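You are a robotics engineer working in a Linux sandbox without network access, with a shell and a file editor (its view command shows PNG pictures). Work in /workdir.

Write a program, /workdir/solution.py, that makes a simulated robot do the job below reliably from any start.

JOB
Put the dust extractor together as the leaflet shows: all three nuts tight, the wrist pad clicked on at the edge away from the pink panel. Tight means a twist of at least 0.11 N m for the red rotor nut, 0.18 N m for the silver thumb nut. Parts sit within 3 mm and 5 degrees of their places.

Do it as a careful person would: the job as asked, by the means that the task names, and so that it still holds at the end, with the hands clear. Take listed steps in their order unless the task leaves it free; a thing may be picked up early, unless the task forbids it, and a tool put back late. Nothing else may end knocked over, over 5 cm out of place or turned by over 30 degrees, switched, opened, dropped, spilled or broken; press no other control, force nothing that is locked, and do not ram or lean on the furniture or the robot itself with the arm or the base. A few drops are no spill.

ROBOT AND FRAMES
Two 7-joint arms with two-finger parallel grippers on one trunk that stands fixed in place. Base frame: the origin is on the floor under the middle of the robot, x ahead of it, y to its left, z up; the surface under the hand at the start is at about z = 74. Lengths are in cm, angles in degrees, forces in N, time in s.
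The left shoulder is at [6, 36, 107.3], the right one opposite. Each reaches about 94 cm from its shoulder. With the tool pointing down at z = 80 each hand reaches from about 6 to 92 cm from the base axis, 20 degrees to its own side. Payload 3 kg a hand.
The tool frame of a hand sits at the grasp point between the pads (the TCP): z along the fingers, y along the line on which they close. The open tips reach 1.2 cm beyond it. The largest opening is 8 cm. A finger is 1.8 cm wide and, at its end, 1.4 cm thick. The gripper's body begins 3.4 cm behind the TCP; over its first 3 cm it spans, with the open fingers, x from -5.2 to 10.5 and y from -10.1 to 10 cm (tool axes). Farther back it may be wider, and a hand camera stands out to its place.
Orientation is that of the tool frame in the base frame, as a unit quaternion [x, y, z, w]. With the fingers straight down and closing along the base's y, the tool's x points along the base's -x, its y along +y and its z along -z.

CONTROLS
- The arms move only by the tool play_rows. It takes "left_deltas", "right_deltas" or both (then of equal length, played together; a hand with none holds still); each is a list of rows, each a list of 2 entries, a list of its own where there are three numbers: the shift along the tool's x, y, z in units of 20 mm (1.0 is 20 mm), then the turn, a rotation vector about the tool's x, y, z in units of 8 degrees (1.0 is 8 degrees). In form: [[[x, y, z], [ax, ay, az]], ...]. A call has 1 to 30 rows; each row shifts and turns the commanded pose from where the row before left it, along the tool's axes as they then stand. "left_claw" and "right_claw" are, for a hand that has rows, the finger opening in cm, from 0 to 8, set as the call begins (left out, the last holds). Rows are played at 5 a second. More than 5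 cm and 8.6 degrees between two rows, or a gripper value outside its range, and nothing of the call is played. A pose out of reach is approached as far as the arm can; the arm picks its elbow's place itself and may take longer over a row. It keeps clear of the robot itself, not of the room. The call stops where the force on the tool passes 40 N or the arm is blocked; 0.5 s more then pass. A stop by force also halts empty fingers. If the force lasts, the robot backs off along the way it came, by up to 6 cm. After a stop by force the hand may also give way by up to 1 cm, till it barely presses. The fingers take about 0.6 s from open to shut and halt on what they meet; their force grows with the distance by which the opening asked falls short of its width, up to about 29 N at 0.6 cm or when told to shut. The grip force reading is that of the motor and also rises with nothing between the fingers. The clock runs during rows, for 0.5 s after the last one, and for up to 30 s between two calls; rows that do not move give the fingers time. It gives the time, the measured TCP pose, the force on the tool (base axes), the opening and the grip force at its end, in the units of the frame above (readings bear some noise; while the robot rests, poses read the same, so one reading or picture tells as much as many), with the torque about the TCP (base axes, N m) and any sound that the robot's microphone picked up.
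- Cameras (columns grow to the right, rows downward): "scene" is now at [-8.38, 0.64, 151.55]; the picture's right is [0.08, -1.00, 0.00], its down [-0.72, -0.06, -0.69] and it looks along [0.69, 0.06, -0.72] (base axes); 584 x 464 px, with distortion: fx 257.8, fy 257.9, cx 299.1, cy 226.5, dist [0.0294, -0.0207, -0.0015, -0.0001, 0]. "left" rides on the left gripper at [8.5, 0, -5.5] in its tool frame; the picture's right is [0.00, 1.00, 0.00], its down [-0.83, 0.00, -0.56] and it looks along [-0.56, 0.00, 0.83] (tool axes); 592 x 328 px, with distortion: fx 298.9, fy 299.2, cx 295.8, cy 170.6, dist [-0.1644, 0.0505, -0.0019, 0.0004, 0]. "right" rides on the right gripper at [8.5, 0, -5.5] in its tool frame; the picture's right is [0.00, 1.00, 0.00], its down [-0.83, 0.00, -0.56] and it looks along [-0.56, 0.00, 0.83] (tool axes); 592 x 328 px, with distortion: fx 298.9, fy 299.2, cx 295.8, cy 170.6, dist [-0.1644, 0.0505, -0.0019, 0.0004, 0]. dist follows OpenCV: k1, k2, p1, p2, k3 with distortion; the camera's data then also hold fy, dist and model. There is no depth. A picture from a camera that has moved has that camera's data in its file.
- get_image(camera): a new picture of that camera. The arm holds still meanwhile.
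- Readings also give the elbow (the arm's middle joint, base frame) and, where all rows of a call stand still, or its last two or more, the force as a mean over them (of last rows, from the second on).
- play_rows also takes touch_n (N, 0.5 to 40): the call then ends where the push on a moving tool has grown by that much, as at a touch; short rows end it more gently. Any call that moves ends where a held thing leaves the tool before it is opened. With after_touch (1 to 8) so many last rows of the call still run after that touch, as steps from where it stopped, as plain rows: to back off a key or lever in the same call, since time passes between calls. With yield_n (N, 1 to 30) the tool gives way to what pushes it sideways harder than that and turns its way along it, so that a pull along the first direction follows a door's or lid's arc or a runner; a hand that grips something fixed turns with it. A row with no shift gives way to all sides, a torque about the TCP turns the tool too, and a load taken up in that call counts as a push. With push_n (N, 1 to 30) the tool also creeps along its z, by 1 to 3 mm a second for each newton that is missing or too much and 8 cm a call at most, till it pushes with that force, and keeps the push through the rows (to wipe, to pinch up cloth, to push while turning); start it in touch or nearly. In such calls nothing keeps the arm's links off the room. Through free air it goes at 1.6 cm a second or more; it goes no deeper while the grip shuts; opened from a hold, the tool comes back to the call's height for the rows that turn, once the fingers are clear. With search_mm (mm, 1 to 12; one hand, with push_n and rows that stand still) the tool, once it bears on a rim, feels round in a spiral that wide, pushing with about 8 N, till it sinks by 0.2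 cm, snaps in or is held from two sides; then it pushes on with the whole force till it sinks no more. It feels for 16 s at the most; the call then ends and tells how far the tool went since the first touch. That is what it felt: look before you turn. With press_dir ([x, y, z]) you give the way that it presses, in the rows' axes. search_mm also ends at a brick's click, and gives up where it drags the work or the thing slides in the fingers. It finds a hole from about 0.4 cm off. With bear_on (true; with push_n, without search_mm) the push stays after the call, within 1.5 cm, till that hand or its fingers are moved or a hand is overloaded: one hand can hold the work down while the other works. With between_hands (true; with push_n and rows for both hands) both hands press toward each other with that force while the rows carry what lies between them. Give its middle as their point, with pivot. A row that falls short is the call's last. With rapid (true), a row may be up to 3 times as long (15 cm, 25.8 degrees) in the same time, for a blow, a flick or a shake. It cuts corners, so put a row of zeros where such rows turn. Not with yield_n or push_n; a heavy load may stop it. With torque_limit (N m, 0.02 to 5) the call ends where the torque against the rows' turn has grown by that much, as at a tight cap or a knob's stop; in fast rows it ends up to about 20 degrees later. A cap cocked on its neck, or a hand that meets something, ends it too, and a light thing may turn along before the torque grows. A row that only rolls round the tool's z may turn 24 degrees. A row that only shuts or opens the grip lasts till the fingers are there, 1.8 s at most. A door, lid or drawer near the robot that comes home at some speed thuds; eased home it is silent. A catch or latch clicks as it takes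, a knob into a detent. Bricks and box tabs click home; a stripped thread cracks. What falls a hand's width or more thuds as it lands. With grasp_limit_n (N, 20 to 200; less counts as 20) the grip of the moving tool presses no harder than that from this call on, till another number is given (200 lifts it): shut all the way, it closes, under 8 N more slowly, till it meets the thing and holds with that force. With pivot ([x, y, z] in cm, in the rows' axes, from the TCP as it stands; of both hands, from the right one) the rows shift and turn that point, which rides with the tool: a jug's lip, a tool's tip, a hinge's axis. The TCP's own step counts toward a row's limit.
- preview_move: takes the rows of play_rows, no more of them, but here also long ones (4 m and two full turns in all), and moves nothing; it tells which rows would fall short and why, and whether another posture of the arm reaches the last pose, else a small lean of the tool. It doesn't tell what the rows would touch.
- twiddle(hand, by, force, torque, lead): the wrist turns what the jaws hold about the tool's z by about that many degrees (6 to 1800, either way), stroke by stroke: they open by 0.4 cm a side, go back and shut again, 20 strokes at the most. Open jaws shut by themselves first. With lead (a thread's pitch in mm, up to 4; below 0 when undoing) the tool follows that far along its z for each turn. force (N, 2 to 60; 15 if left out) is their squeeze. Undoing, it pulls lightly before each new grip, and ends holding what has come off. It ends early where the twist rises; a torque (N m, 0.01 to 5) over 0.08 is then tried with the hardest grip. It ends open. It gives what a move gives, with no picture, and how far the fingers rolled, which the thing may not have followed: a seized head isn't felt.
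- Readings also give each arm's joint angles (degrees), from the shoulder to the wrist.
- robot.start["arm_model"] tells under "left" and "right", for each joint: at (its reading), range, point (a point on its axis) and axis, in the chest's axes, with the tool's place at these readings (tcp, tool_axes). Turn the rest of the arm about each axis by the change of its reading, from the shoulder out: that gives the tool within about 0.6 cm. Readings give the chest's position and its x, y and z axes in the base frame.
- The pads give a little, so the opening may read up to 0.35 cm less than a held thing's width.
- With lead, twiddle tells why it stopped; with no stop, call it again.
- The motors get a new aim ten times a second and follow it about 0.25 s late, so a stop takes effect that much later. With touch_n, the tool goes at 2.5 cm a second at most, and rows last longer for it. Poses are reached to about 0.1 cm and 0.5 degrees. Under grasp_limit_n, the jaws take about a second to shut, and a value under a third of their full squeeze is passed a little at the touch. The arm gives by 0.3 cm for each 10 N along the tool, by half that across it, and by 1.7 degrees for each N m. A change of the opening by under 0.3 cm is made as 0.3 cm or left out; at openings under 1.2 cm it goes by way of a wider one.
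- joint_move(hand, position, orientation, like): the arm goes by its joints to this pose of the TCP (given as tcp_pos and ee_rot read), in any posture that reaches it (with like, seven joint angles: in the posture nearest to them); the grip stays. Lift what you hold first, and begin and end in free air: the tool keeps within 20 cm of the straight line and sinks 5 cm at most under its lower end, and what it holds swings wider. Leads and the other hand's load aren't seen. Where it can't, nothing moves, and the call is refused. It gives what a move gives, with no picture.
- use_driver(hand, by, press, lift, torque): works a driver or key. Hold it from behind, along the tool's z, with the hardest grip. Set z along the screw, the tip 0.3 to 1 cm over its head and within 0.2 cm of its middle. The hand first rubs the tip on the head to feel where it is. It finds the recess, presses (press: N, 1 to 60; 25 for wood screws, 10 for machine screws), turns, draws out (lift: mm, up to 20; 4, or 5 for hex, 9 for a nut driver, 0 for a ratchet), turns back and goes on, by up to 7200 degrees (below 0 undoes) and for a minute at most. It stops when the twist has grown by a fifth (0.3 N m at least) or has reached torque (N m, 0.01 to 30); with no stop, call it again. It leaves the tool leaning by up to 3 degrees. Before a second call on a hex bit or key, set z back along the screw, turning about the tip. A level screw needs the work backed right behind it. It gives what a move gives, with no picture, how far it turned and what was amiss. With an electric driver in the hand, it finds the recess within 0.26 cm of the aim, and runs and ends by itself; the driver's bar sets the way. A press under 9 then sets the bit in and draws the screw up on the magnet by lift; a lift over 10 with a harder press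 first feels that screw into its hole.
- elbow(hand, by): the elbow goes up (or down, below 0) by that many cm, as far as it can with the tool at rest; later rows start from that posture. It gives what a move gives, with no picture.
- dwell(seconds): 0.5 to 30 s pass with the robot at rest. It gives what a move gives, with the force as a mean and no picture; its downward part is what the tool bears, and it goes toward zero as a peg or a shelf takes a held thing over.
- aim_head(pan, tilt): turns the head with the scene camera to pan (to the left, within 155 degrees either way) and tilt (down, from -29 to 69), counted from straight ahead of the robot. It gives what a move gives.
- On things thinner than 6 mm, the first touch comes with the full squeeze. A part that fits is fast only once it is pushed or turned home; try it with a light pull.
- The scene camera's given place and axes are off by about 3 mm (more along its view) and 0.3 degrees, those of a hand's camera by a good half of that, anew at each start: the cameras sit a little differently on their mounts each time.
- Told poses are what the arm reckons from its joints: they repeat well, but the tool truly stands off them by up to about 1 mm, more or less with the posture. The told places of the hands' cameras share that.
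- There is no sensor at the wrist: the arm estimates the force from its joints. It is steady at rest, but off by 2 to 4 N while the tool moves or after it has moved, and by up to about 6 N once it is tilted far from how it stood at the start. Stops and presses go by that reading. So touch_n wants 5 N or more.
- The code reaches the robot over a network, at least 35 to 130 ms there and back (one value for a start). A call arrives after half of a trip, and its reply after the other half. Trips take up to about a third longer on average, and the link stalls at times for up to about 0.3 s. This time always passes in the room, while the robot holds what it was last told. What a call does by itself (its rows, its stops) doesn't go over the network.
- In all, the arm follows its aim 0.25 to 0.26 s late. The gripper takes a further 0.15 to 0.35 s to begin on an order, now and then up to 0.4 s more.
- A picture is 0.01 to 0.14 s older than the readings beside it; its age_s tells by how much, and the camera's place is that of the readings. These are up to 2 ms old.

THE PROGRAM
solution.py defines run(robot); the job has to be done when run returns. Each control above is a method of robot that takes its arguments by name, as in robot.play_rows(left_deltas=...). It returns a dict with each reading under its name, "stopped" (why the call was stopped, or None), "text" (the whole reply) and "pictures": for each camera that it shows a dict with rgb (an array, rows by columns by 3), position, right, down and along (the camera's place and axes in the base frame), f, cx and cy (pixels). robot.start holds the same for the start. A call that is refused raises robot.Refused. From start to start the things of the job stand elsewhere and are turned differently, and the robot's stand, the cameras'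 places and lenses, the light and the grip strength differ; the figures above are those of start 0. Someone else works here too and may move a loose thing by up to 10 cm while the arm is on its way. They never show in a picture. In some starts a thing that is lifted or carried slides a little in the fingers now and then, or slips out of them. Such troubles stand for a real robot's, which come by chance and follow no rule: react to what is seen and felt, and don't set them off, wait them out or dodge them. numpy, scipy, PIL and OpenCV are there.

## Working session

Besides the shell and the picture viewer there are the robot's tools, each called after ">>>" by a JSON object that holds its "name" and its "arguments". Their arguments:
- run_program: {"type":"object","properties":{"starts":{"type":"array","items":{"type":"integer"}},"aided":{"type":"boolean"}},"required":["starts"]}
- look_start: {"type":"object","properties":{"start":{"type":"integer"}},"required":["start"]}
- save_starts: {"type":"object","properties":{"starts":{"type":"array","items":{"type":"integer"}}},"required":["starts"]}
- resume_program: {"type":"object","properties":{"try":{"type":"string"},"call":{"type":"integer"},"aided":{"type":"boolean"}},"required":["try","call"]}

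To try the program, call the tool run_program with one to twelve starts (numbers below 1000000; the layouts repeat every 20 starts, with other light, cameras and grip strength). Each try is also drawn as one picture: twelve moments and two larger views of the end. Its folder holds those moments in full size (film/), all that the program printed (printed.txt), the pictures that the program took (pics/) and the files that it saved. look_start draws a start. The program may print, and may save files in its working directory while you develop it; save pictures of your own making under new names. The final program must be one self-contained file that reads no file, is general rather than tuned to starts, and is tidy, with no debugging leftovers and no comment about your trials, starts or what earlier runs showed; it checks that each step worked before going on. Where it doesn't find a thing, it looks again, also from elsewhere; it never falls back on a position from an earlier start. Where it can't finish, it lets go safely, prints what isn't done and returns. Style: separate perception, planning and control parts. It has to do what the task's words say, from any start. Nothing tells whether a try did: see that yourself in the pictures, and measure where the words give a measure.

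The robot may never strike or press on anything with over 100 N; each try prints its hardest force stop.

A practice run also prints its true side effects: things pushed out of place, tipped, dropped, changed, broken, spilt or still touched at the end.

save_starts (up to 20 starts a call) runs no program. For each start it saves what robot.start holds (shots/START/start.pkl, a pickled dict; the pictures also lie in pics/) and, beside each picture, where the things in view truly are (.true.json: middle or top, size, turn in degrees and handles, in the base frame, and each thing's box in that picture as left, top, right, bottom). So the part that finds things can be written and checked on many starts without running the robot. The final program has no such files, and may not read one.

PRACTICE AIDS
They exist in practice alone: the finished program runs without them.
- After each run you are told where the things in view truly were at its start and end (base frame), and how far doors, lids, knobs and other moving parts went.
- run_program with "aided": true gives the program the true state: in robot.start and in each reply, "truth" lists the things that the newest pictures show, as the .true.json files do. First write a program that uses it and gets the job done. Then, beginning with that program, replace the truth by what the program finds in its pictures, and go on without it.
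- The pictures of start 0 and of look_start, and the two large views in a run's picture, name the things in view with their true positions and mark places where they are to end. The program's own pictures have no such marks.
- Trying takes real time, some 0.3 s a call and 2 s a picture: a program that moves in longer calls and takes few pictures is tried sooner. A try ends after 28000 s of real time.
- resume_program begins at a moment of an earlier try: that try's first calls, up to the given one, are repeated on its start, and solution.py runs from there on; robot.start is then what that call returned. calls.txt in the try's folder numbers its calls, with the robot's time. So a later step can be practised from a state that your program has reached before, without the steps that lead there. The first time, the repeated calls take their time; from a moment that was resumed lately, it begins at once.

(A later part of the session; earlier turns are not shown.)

```bash
cd /workdir && W=200 ./L2 034_start100 "harness the fingers" 16 3; W=200 ./L2 034_start100 "DROP wrist" 7 14 | grep -v "^[0-9.]* c[0-9]* r [0-9]* {'claw': 7"; echo; W=200 ./L2 034_start101 "wrist pad it lay" 22 12
```

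```text
256.1 c123 r 1 {'claw': 0} p [56.62, -20.69, 77.42] h-0.2 F [-0.3, 0.0, 0.6] w 0.53 27.8 j7 26.2 ey -32.4 
257.7 c124 r 5 p [56.63, -20.67, 78.9] h-0.2 F [0.1, -0.5, -2.8] w 0.53 27.8 j7 25.6 ey -32.58 
259.2 c125 r 5 p [56.58, -20.69, 87.45] h-0.2 F [0.6, 1.0, -1.3] w 0.53 28.1 j7 21.7 ey -33.29 
261.0 c126 r 6 p [56.56, -20.72, 96.99] h-0.2 F [0.0, 0.3, -0.6] w 0.53 28.2 j7 18.2 ey -33.5 
263.5 c127 r 10 p [58.02, -0.01, 97.02] h-0.2 F [0.0, -1.1, -0.5] w 0.49 27.7 j7 40.8 ey -28.0 
266.5 c128 r 12 p [58.05, -0.04, 97.03] h-0.0 F [-1.0, 0.7, -1.6] w 0.49 28.2 j7 -59.2 ey -45.29 
269.4 c129 l 12 p [58.11, 13.11, 97.1] h-0.5 F [2.2, 2.3, -3.0] w 3.92 0.0 j7 -58.6 ey 32.9 
270.6 c130 l 3 {'claw': 2.0} p [58.03, 8.64, 97.04] h-0.3 F [2.5, 3.6, -2.2] w 2.03 0.0 j7 -57.9 ey 31.58 
274.8 c131 l 20 {'touch_n': 6.0} p [58.12, 4.25, 96.97] h-0.2 F [2.9, 2.6, -1.6] w 2.03 0.3 j7 -57.6 ey 30.19 ['stopped in row 18 : the force on the tool changed by as much as was asked']
276.0 c132 l 5 {'touch_n': 6.0} p [58.09, 4.09, 97.03] h-0.3 F [1.9, 3.2, -2.3] w 2.03 0.0 j7 -57.5 ey 30.19 ['stopped in row 4 : the force on the tool changed by as much as was asked']
277.4 c133 l 5 {'touch_n': 6.0} p [58.06, 3.79, 96.99] h-0.3 F [3.4, 3.2, -3.3] w 2.03 0.0 j7 -57.6 ey 30.1 ['stopped in row 4 : the force on the tool changed by as much as was asked']
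278.4 c134 l 1 {'claw': 3.53} p [58.06, 3.79, 96.98] h-0.3 F [3.0, 2.9, -3.3] w 3.53 0.0 j7 -57.6 ey 30.1 
279.9 c135 l 5 p [58.09, 11.8, 97.06] h-0.3 F [2.3, 3.2, -2.5] w 3.53 0.0 j7 -58.1 ey 32.78 
282.9 c136 l 12 p [52.1, 36.04, 100.09] h0.0 F [0.9, -1.3, -0.3] w 3.53 0.0 j7 1.7 ey 37.11 
285.8 c137 r 12 p [58.22, -0.76, 96.9] h0.0 F [-0.8, 0.9, 0.2] w 0.49 27.4 j7 40.3 ey -28.41 
286.8 c138 r 2 p [58.06, 0.02, 96.95] h-0.0 F [0.5, -0.7, -1.2] w 0.49 28.1 j7 40.5 ey -28.1 
286.8 ## harness the fingers came down on something
286.8 > let_go call 138
286.8 laying [ 58. -20. 77.5] lean 0 part (58.04 -19.96 74.80 y90.0 t0.0) crowd 0 strain 17 
289.4 c139 r 9 p [57.96, -19.99, 97.04] h0.0 F [-0.6, 1.5, -0.5] w 0.49 27.5 j7 18.8 ey -33.39 
315.9 c155 r 4 p [56.65, -28.87, 92.0] h-0.1 F [0.4, -0.8, -1.2] w 3.15 28.2 j7 9.6 ey -34.89 
320.9 c156 r 22 p [49.52, -27.63, 91.99] h100.7 F [1.5, -1.3, 0.2] w 3.15 28.4 j7 -80.5 ey -35.72 
322.0 c157 r 3 p [49.51, -27.59, 85.39] h101.2 F [-0.3, -0.8, 1.1] w 3.15 28.5 j7 -80.6 ey -35.51 
324.6 c158 r 10 {'touch_n': 6.0} p [49.49, -27.61, 83.43] h101.2 F [-0.1, -0.8, 2.0] w 3.15 27.7 j7 -80.7 ey -35.49 
324.6 > let_go call 158
325.6 c159 r 1 {'claw': 4.65} p [49.5, -27.61, 83.43] h101.2 F [0.3, 0.3, 1.9] w 4.65 0.1 j7 -80.7 ey -35.41 
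327.3 c160 r 6 p [49.5, -27.56, 92.04] h101.3 F [0.6, -0.2, 0.0] w 4.65 0.0 j7 -80.6 ey -35.7 ['heard: thud, thud']
327.3 DROP wrist pad side (48.07 -27.89 83.04 y101.2 t74.7)
328.3 c161 r 2 p [49.49, -27.6, 93.91] h101.2 F [0.0, -1.2, 0.0] w 4.65 0.0 j7 -80.7 ey -35.69 
339.5 find wrist pad 0.44(46.24 -29.37 74.98 y-92.8 t178.9) 0.44(46.15 -36.38 75.19 y74.2 t176.3) 0.39(58.24 -34.28 76.41 y0.3 t160.2) 3.7s
339.5 find wrist pad 0.44(46.20 -29.37 72.69 y-90.4 t1.1) 0.44(46.13 -36.53 72.89 y-91.1 t3.7) 0.39(58.24 -33.49 74.25 y-0.2 t19.8) 7.5s
355.4 find wrist pad 0.40(45.34 -31.56 76.42 y82.3 t160.7) 3.3s
355.4 find wrist pad 0.40(46.10 -31.61 74.24 y89.3 t19.3) 6.5s

348.8 find wrist pad 0.62(57.57 25.85 75.51 y0.0 t8.1) 0.42(57.44 28.94 75.25 y-176.0 t63.6) 3.3s
348.8 find wrist pad 0.62(57.33 26.06 77.78 y101.6 t172.2) 0.42(57.34 26.88 76.27 y170.6 t116.4) 6.7s
348.8 located (57.33 26.04 77.77 y151.2 t173.7) T[57.4 25.9 74.8 y-180 t172]
348.8 best_grasp (57.33 26.04 77.77 y151.2 t173.7) T[57.4 25.9 74.8 y-180 t172] heading 0 lean 6 open 4.0 drawback 49 crowd 80 strain 11 
358.5 c174 l 11 {'claw': 4.0} p [56.85, 25.96, 91.66] h0.5 F [-1.0, -0.9, 1.3] w 4.0 0.1 j7 9.9 ey 32.01 
360.1 c175 l 5 p [56.85, 26.06, 82.43] h0.5 F [0.1, -0.3, 1.4] w 4.0 0.1 j7 0.7 ey 28.3 
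360.1 best_grasp (57.36 26.06 77.80 y122.6 t173.1) T[57.4 25.9 74.8 y-180 t172] heading 0 lean 6 open 4.0 drawback 49 crowd 68 strain 11 
361.2 c177 l 2 {'claw': 4.0} p [56.86, 25.96, 82.48] h0.5 F [-1.0, -0.5, 0.0] w 4.0 0.0 j7 1.0 ey 28.2 
365.7 c178 l 20 {'touch_n': 6.0} p [57.43, 26.01, 76.99] h0.6 F [-0.2, -0.3, 2.4] w 4.0 0.0 j7 -2.8 ey 27.32 
366.9 c179 l 1 {'claw': 0} p [57.44, 26.01, 76.99] h0.6 F [-0.1, -0.3, 2.4] w 3.17 34.5 j7 -2.8 ey 27.32 
368.3 c180 l 4 p [57.29, 26.03, 78.47] h0.6 F [-0.8, 0.0, -1.2] w 3.17 34.3 j7 -1.9 ey 27.49 
371.0 c181 l 11 p [57.38, 25.98, 97.05] h0.6 F [-0.6, -0.3, -0.2] w 3.17 34.2 j7 12.8 ey 34.0 
374.0 c182 l 12 p [57.95, -0.0, 97.07] h-0.1 F [-0.8, 1.1, 0.9] w 3.17 34.0 j7 30.3 ey 23.29 
376.9 c183 l 12 p [57.97, 0.04, 97.08] h0.2 F [2.5, 3.5, -2.8] w 3.17 34.3 j7 -57.9 ey 30.02 
379.9 c184 r 12 p [55.37, -10.69, 97.62] h0.2 F [0.2, 2.7, -3.2] w 4.64 0.1 j7 -55.8 ey -48.08 
381.1 c185 r 3 {'claw': 4.7} p [55.34, -6.1, 97.39] h0.2 F [0.3, 2.0, -1.2] w 4.64 0.1 j7 -57.4 ey -46.7 
385.6 c186 r 20 {'touch_n': 6.0} p [55.34, -0.61, 97.08] h0.2 F [-0.2, 3.0, -1.3] w 4.64 0.0 j7 -59.4 ey -44.71 
386.6 c187 r 1 {'claw': 0} p [55.34, -0.61, 97.07] h0.2 F [-0.2, 2.9, -1.4] w 3.17 34.3 j7 -59.4 ey -44.71 
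387.8 c188 l 1 {'claw': 4.67} p [57.96, 0.03, 97.08] h0.2 F [2.1, 2.1, -3.0] w 4.64 0.1 j7 -57.8 ey 30.02 
389.5 c189 l 6 p [57.95, 8.07, 97.06] h0.2 F [1.9, 1.6, -2.5] w 4.64 0.0 j7 -58.2 ey 32.79 
392.5 c190 l 12 p [52.05, 35.98, 100.04] h0.0 F [0.1, 0.0, 1.3] w 4.64 0.1 j7 0.7 ey 36.51 
395.5 c191 r 12 p [57.95, 0.08, 96.94] h0.5 F [1.0, -0.6, -0.8] w 3.17 33.7 j7 41.1 ey -28.2 
395.5 ## wrist pad it lay upside down and is laid right first
395.5 > let_go call 191
395.5 laying [63.9 12.1 76.8] lean 10 part (66.76 12.09 75.76 y0.5 t10.0) crowd 13 strain 39 
397.6 c192 r 7 p [63.91, 12.08, 96.87] h0.5 F [0.8, -1.1, -1.7] w 3.17 33.6 j7 51.4 ey -21.51 
400.4 c193 r 11 p [63.86, 12.1, 78.74] h0.5 F [0.6, -0.2, -0.7] w 3.17 33.7 j7 56.3 ey -19.01 
403.2 c194 r 13 {'touch_n': 6.0} p [63.95, 12.16, 76.78] h0.5 F [-0.7, 2.1, -1.5] w 3.17 34.1 j7 56.3 ey -18.6 ['stopped in row 11 : the force on the tool changed by as much as was asked']
404.2 c195 r 1 {'claw': 4.67} p [63.95, 12.15, 76.77] h0.5 F [-1.0, 2.0, -2.0] w 4.64 0.0 j7 56.4 ey -18.6 
406.5 c196 r 9 p [63.9, 12.14, 91.94] h0.5 F [0.0, -0.1, -1.5] w 4.64 0.1 j7 52.7 ey -20.9 
409.9 c197 r 14 p [52.15, -36.07, 99.9] h0.2 F [0.6, 0.9, -0.5] w 4.64 0.0 j7 -1.6 ey -35.39 
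412.4 c198 l 9 {'claw': 7.0} p [64.01, 11.01, 90.27] h21.7 F [-1.8, -0.3, 0.6] w 6.95 0.1 j7 45.9 ey 28.32 
415.5 c200 l 12 {'claw': 7.0} p [65.43, 14.69, 90.23] h-64.9 F [-0.8, -0.8, 1.2] w 6.95 0.1 j7 -38.3 ey 32.12 
415.5 find wrist pad 0.78(66.78 11.96 74.40 y1.3 t9.8) 
415.5 located (66.91 11.77 74.01 y1.5 t0.0) T[66.7 11.8 74.0 y-179 t21]
```

View /workdir/runs/034_start100/film.png

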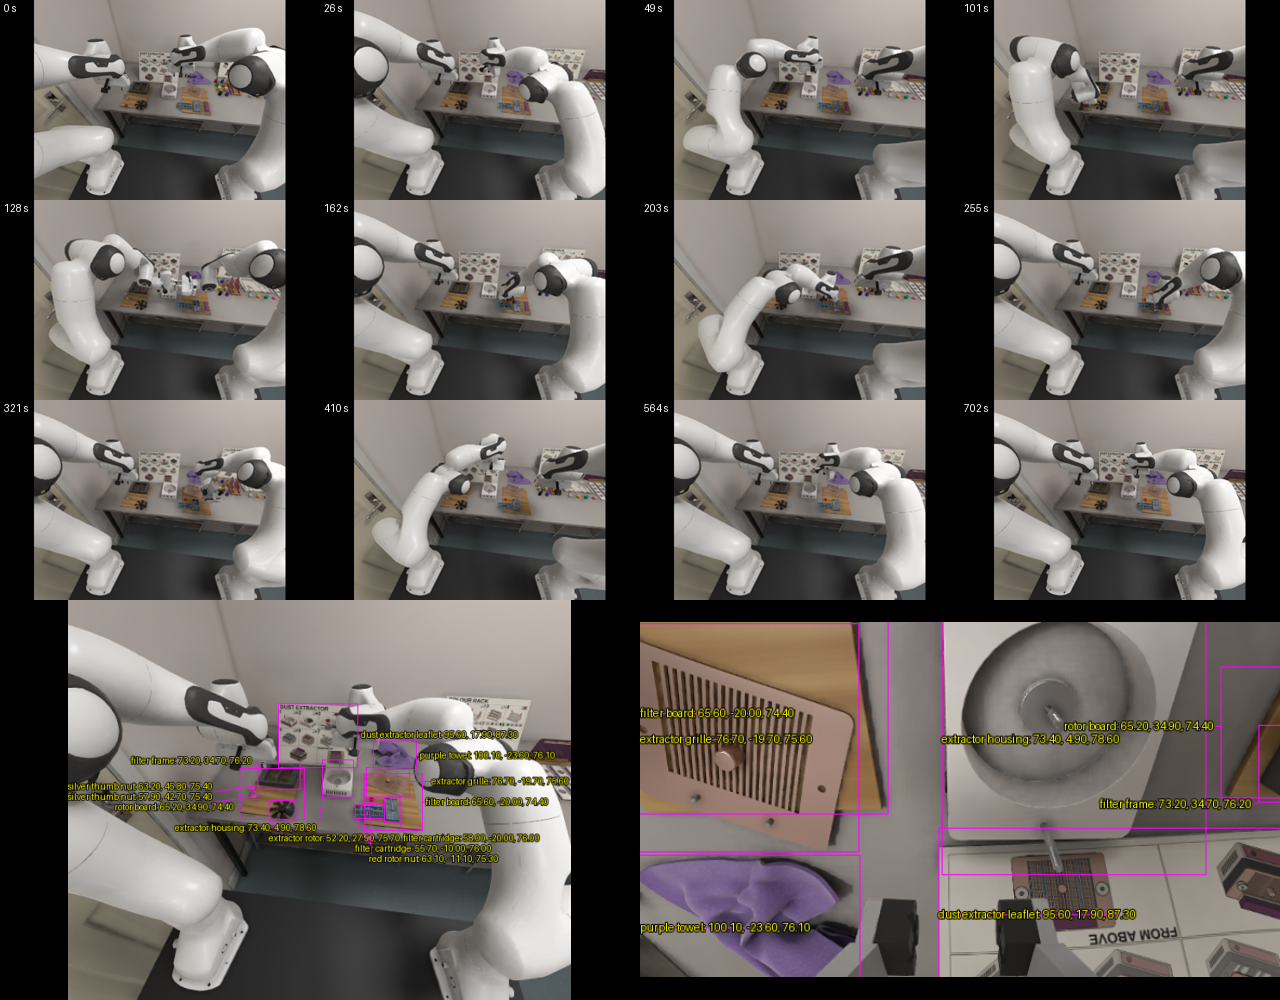

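```bash
cd /workdir && wc -l src/*.py && cat src/a_*.py src/b_*.py
```

```text
   83 src/a_geometry.py
  239 src/b_models.py
  161 src/c_view.py
  242 src/d_search.py
  130 src/e_scene.py
  412 src/f_plan.py
  577 src/g_control.py
 1844 total
"""Assembles the dust extractor with two arms and their hand cameras.

The file has five parts: geometry, the parts' models, perception, planning and
control. Lengths are in cm, angles in degrees, forces in N and twists in N m.
"""
import functools
import itertools
import re
from dataclasses import dataclass, replace

import cv2
import numpy as np
from scipy import ndimage
from scipy.spatial.transform import Rotation


# ----------------------------------------------------------------------------
# Geometry
# ----------------------------------------------------------------------------

def rotation(vector):
    """Rotation matrix of a rotation vector in degrees."""
    return cv2.Rodrigues(np.radians(np.asarray(vector, float)))[0]


def rotation_vector(matrix):
    return Rotation.from_matrix(matrix).as_rotvec(degrees=True)


def nearest_angle(angle, reference=0.0, period=360.0):
    """The angle, give or take whole periods, that lies nearest the reference."""
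    return reference + (angle - reference + period / 2) % period - period / 2


def unit(vectors):
    return vectors / np.maximum(np.linalg.norm(vectors, axis=-1, keepdims=True), 1e-9)


def beyond(vector, length):
    """What is left of a vector when that length is taken off it."""
    return unit(vector) * max(np.linalg.norm(vector) - length, 0)


class Pose:
    """A rigid placement: position p and rotation matrix R."""

    def __init__(self, p=(0, 0, 0), R=np.eye(3)):
        self.p = np.array(p, float)
        self.R = np.array(R, float)

    @staticmethod
    def level(p, yaw=0.0):
        return Pose(p, rotation([0, 0, yaw]))

    def __matmul__(self, other):
        return Pose(self.apply(other.p), self.R @ other.R)

    def apply(self, points):
        return np.asarray(points, float) @ self.R.T + self.p

    def inverse(self):
        return Pose(-self.R.T @ self.p, self.R.T)

    def shifted(self, by):
        return Pose(self.p + by, self.R)

    def raised(self, by):
        return self.shifted([0, 0, by])

    def gap(self, other):
        """Distance to another pose, seen from above."""
        return np.linalg.norm((self.p - other.p)[:2])

    @property
    def yaw(self):
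        return np.degrees(np.arctan2(self.R[1, 0] - self.R[0, 1], self.R[0, 0] + self.R[1, 1]))

    @property
    def tilt(self):
        return np.degrees(np.arccos(np.clip(self.R[2, 2], -1, 1)))


HALF_TURN = Pose.level((0, 0, 0), 180)

# ----------------------------------------------------------------------------
# Models of the parts. A part's origin is the middle of its underside.
# ----------------------------------------------------------------------------

@dataclass
class Edges:
    """Points on a body's edges, each with its direction and its two faces' normals."""
    point: np.ndarray
    along: np.ndarray
    face1: np.ndarray
    face2: np.ndarray
    smooth: np.ndarray

    def __add__(self, other):
        return Edges(*(np.concatenate(pair) for pair in zip(vars(self).values(), vars(other).values())))

    def where(self, keep):
        return Edges(*(values[keep] for values in vars(self).values()))

    def placed(self, pose):
        directions = (values @ pose.R.T for values in (self.along, self.face1, self.face2))
        return Edges(pose.apply(self.point), *directions, self.smooth)

    def at(self, x=0.0, y=0.0, z=0.0):
        return self.placed(Pose((x, y, z)))

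    def paired(self, x, y=0.0):
        return self.at(x, y) + self.at(-x, y)

    def thinned(self, count):
        return self.where(slice(None, None, len(self.point) // count + 1))

    def shown_to(self, eyes):
        """A sharp edge shows if one of its faces does; a smooth one only as an outline."""
        first, second = (eyes @ face.T > (face * self.point).sum(1) for face in (self.face1, self.face2))
        return np.where(self.smooth, first != second, first | second)


def outline(hx, hy, corner, step):
    """Points and outward normals along a rectangle with round corners."""
    points, normals = [], []
    arc = max(4, round(corner * np.pi / 2 / step)) if corner > 0.1 else 0
    for side in range(4):
        turn = rotation([0, 0, 90 * side])
        out, half = ((hx, hy), (hy, hx))[side % 2]
        margin = half - (corner or 0.25)
        count = round(2 * margin / step)
        local = [([out, margin * ((2 * i + 1) / count - 1), 0], [1, 0, 0]) for i in range(count)]
        for angle in (np.arange(arc) + 0.5) * np.pi / 2 / max(arc, 1):
            normal = np.array([np.cos(angle), np.sin(angle), 0])
            local.append((corner * normal + [out - corner, half - corner, 0], normal))
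        points += [turn @ p for p, _ in local]
        normals += [turn @ n for _, n in local]
    return np.array(points), np.array(normals)


TOP, SIDE, FOOT, POCKET, BELOW = (0, 90), (0, 0), (0, -90), (90, 90), (-90, -90)
UP = np.array([0.0, 0.0, 1.0])


def ring(hx, hy, corner, z, slopes=TOP, smooth=False, step=0.5):
    """A level edge, with the body on its left. The slopes are the elevations of its faces' normals."""
    points, out = outline(hx, hy, corner, step)
    faces = [out * np.cos(a) + UP * np.sin(a) for a in np.radians(slopes)]
    along = np.cross(UP, -out if slopes in (POCKET, BELOW) else out)
    return Edges(points + UP * z, along, *faces, np.full(len(points), smooth))


def circle(radius, z, slopes=TOP, step=0.3):
    return ring(radius, radius, radius, z, slopes, step=step)


def cylinder(radius, heights):
    """The upright outline of a cylinder, whichever side it is seen from."""
    angles, z = (a.ravel() for a in np.meshgrid(np.arange(0, 360, 10), heights))
    out, before, after = (np.stack([np.cos(a), np.sin(a), 0 * a], 1)
                          for a in np.radians([angles, angles - 5, angles + 5]))
    return Edges(out * radius + np.outer(z, UP), np.tile(UP, (len(z), 1)), before, after, np.ones(len(z), bool))


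def curve(points):
    """A free edge through these points."""
    points = np.asarray(points, float)
    up = np.tile(UP, (len(points) - 1, 1))
    return Edges((points[1:] + points[:-1]) / 2, unit(np.diff(points, axis=0)), up, up, np.zeros(len(up), bool))


def rotor_blades():
    def polar(radius, angle, z):
        return np.stack(np.broadcast_arrays(radius * np.cos(np.radians(angle)), radius * np.sin(np.radians(angle)), z), 1)

    out = np.linspace(0.25, 1, 7)
    radius, sweep = 1.7 + 3.9 * out, -11.9 + 13.8 * out
    across = np.linspace(0, 1, 8)
    blade = (curve(polar(radius, sweep, 0.12))
             + curve(polar(5.6, sweep[-1] + 34.8 * across, 0.13 + 0.88 * across))
             + curve(polar(radius, sweep + 35, 0.93 + 0.08 * out)[::-1]))
    return sum((blade.placed(Pose.level((0, 0, 0), 360 / 7 * k)) for k in range(1, 7)), blade)


def bore(height, step):
    return circle(0.31, height, POCKET, step) + circle(0.31, 0, BELOW, step)


def nut_edges(radius, low, high, top):
    rim = circle(radius, high, step=0.25) + circle(radius - 0.02, low, FOOT, step=0.25)
    return rim + cylinder(radius, np.linspace(low + 0.15, high - 0.15, 3)) + bore(top, 0.3) + circle(0.8, 0, BELOW)


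def cartridge_edges():
    windows = ring(1.11, 5.81, 0, 1.26, POCKET, step=0.4).paired(1.41)
    behind_tab = (abs(windows.point[:, 0]) < 1) & (abs(windows.point[:, 1]) < 3)
    return ring(2.79, 6.09, 0, 1.26, step=0.4) + windows.where(~behind_tab)


def grille_edges():
    slots = ring(5.99, 4.7, 0, 0.28, POCKET).at(0, -1.3)
    return (ring(9, 7, 0.85, 0.28) + slots.where(abs(slots.along[:, 1]) > 0.9) + circle(0.33, 0.28, POCKET).paired(STUD_X)
            + circle(0.87, 1.52).at(0, -0.5))


def pad_edges():
    edges = ring(5.45, 1.5, 0, 0, FOOT, step=0.3) + ring(5.45, 1.5, 0, 0.85, SIDE, step=0.6)
    edges += circle(0.24, 0, BELOW, 0.1).paired(PEG_X)
    for slope in range(-30, 90, 10):
        inset, z = 0.9 * (1 - np.cos(np.radians(slope))), 1.4 + 0.9 * np.sin(np.radians(slope))
        edges += ring(5.51 - inset, 1.61 - inset, max(0.74 - inset, 0.11), z, (slope - 5, slope + 5), True, 0.3)
    return edges


@dataclass(eq=False)
class Kind:
    """What a kind of part looks like and how it is held."""
    name: str
    size: tuple            # half length, half width and height
    period: float          # the turn after which its edges look the same; 0 if it is round
    edges: Edges           # all edges worth fitting
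    contour: Edges         # the edges across which its tint falls off
    tint: tuple            # weights of log red, green and blue that set it off from its surroundings
    spots: list            # points that have its colour
    colour: tuple          # the ranges of lightness, red over green and blue over green at these points
    grip: tuple            # where the TCP holds it
    headings: tuple        # the hand's headings on it, give or take half a turn; none if any will do
    width: float           # the opening that reads when it is held
    opening: float         # the opening with which the fingers come and go

    @property
    def radius(self):
        return self.size[0] if self.size[0] == self.size[1] else np.hypot(*self.size[:2])


class Block:
    """A box, or a cylinder if it is as long as it is wide, of a half length, half width and height."""

    def __init__(self, size, pose):
        self.size, self.pose = size, pose
        self.corner = size[0] if size[0] == size[1] else 0.7

    @property
    def centre(self):
        return self.pose.apply(UP * self.size[2] / 2)

    def extent(self, directions):
        """How far it reaches from its middle along these directions of its own."""
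        half = np.array([self.size[0] - self.corner, self.size[1] - self.corner, self.size[2] / 2])
        return abs(directions) @ half + self.corner * np.linalg.norm(directions[..., :2], axis=-1)

    def footprint(self):
        return self.pose.apply(outline(self.size[0] + 0.1, self.size[1] + 0.1, self.corner + 0.1, 1.0)[0])

    def hull(self):
        foot = self.footprint()
        return np.vstack([foot, foot + self.pose.R[:, 2] * self.size[2]])

    def aside(self, points):
        """How far these points lie outside its footprint; below zero inside."""
        out = abs(self.pose.inverse().apply(points)[..., :2]) - self.size[:2] + self.corner
        return np.linalg.norm(np.maximum(out, 0), axis=-1) + np.minimum(out.max(-1), 0) - self.corner

    def distance(self, points, rise=1.0):
        """How clear of it these points are, beside it or above it; a height counts rise times."""
        return np.maximum(self.aside(points), rise * (self.pose.inverse().apply(points)[..., 2] - self.size[2]))


class Part(Block):
    def __init__(self, kind, pose):
        super().__init__(kind.size, pose)
        self.kind = kind

    def levelled(self):
        return Part(self.kind, Pose.level(self.centre - UP * self.size[2] / 2, self.pose.yaw))


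def spots(xs, ys, z):
    return [(x * i, y * j, z) for x in xs for y in ys for i in (-1, 1) for j in (-1, 1)]


STUD_X, PEG_X = 7.6, 3.5
LIGHT, DARK, MAGENTA = (0, 0, 1), (-1, 0, 0.4), (1, -2, 1)
ANY, NEUTRAL = (-9, 9), ((-0.25, 0.3), (-0.3, 0.25))
HOUSING_TOP = ring(9, 7, 0.88, 4.53) + circle(6.05, 4.53, POCKET, 0.5)
HOUSING_SIDES = ring(9, 7, 0.88, 0.26, FOOT) + cylinder(0.3, np.arange(5.2, 9, 0.4)).paired(STUD_X)
FRAME_BAYS = ring(2.91, 6.2, 0, 2.75, POCKET).paired(3.31) + circle(0.35, 2.75, POCKET).paired(STUD_X)

HOUSING = Kind(
    "housing", (9, 7, 9.3), 180, HOUSING_TOP + HOUSING_SIDES, HOUSING_TOP,
    LIGHT, spots((5.5, 7.5), (4, 6), 4.53), ((-0.2, 9), *NEUTRAL), (0, 0, 4.2), (), 0.55, 2.5)
ROTOR = Kind(
    "rotor", (5.6, 5.6, 1.9), 360 / 7, rotor_blades() + circle(1.7, 1.89) + circle(0.32, 1.89, POCKET), rotor_blades(),
    DARK, spots((0.5, 1), (0.5, 1), 1.89), ((-9, -0.45), ANY, ANY), (0, 0, 2.35), (), 3.3, 5.0)
RED_NUT = Kind(
    "red nut", (1.25, 1.25, 1.1), 0, nut_edges(1.245, 0.27, 1.03, 1.11), circle(1.245, 0.8),
    (1, -1, 0), spots((0.4, 0.7), (0.4, 0.7), 1.05), (ANY, (0.7, 9), (-0.2, 0.9)), (0, 0, 1.35), (), 2.38, 4.0)
SILVER_NUT = Kind(
    "silver nut", (1.3, 1.3, 1.3), 0, nut_edges(1.3, 0.44, 1.23, 1.31),
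    circle(1.3, 1.23) + bore(1.3, 0.06),
    LIGHT, spots((0.4, 0.7), (0.4, 0.7), 1.25), ((-0.8, 9), *NEUTRAL), (0, 0, 1.45), (), 2.47, 4.0)
FRAME = Kind(
    "frame", (9, 7, 2.8), 180, ring(8.98, 6.98, 0.82, 2.75) + ring(8.98, 6.98, 0.82, 0, FOOT) + FRAME_BAYS,
    ring(9.2, 7.2, 0.9, 1.6),
    DARK, spots((7, 8.3), (2, 4, 6), 2.75), ((-9, -0.1), *NEUTRAL), (0, 0, 2.2), (90,), 0.77, 2.6)
CARTRIDGE = Kind(
    "cartridge", (2.8, 6.1, 2.4), 180, cartridge_edges() + ring(2.79, 6.09, 0, 0, FOOT, step=0.4), cartridge_edges(),
    (-1, 0, 1), spots((0.1, 2.65), (4, 5), 1.26), (ANY, (-9, -0.15), (0.05, 9)), (0, 0, 2.65), (90,), 0.53, 2.0)
GRILLE = Kind(
    "grille", (9, 7, 1.6), 180, grille_edges(), ring(9, 7, 0.85, 0.28),
    MAGENTA, spots((7, 8.3), (2, 4, 6), 0.28), ((-0.35, 9), (0.08, 0.6), (-0.3, 0.15)),
    (0, -0.5, 1.65), (90, 65, 115), 1.71, 3.4)
PAD = Kind(
    "wrist pad", (5.5, 1.6, 2.3), 180, pad_edges(), ring(5.4, 1.55, 0.7, 1.6, step=0.3),
    MAGENTA, spots((1, 3, 4.7), (0.5,), 2.3), (ANY, (0.3, 1.2), (0.25, 1.2)), (0, 0, 1.5), (0,), 3.15, 4.7)

# The pad on its back shows its white base.
PAD_FLIP = Pose((0, 0, PAD.size[2]), rotation([180, 0, 0]))
UPTURNED_PAD = replace(PAD, edges=PAD.edges.placed(PAD_FLIP), contour=ring(5.45, 1.5, 0, 2.3, step=0.3), tint=LIGHT,
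                       colour=((0, 9), *NEUTRAL))
# How parts are held that have toppled, so that their usual grip is out of reach.
TOPPLED_HOLDS = {PAD: replace(PAD, width=2.2), CARTRIDGE: replace(CARTRIDGE, grip=(0, 0, 1.8), width=5.52, opening=7.0)}
```

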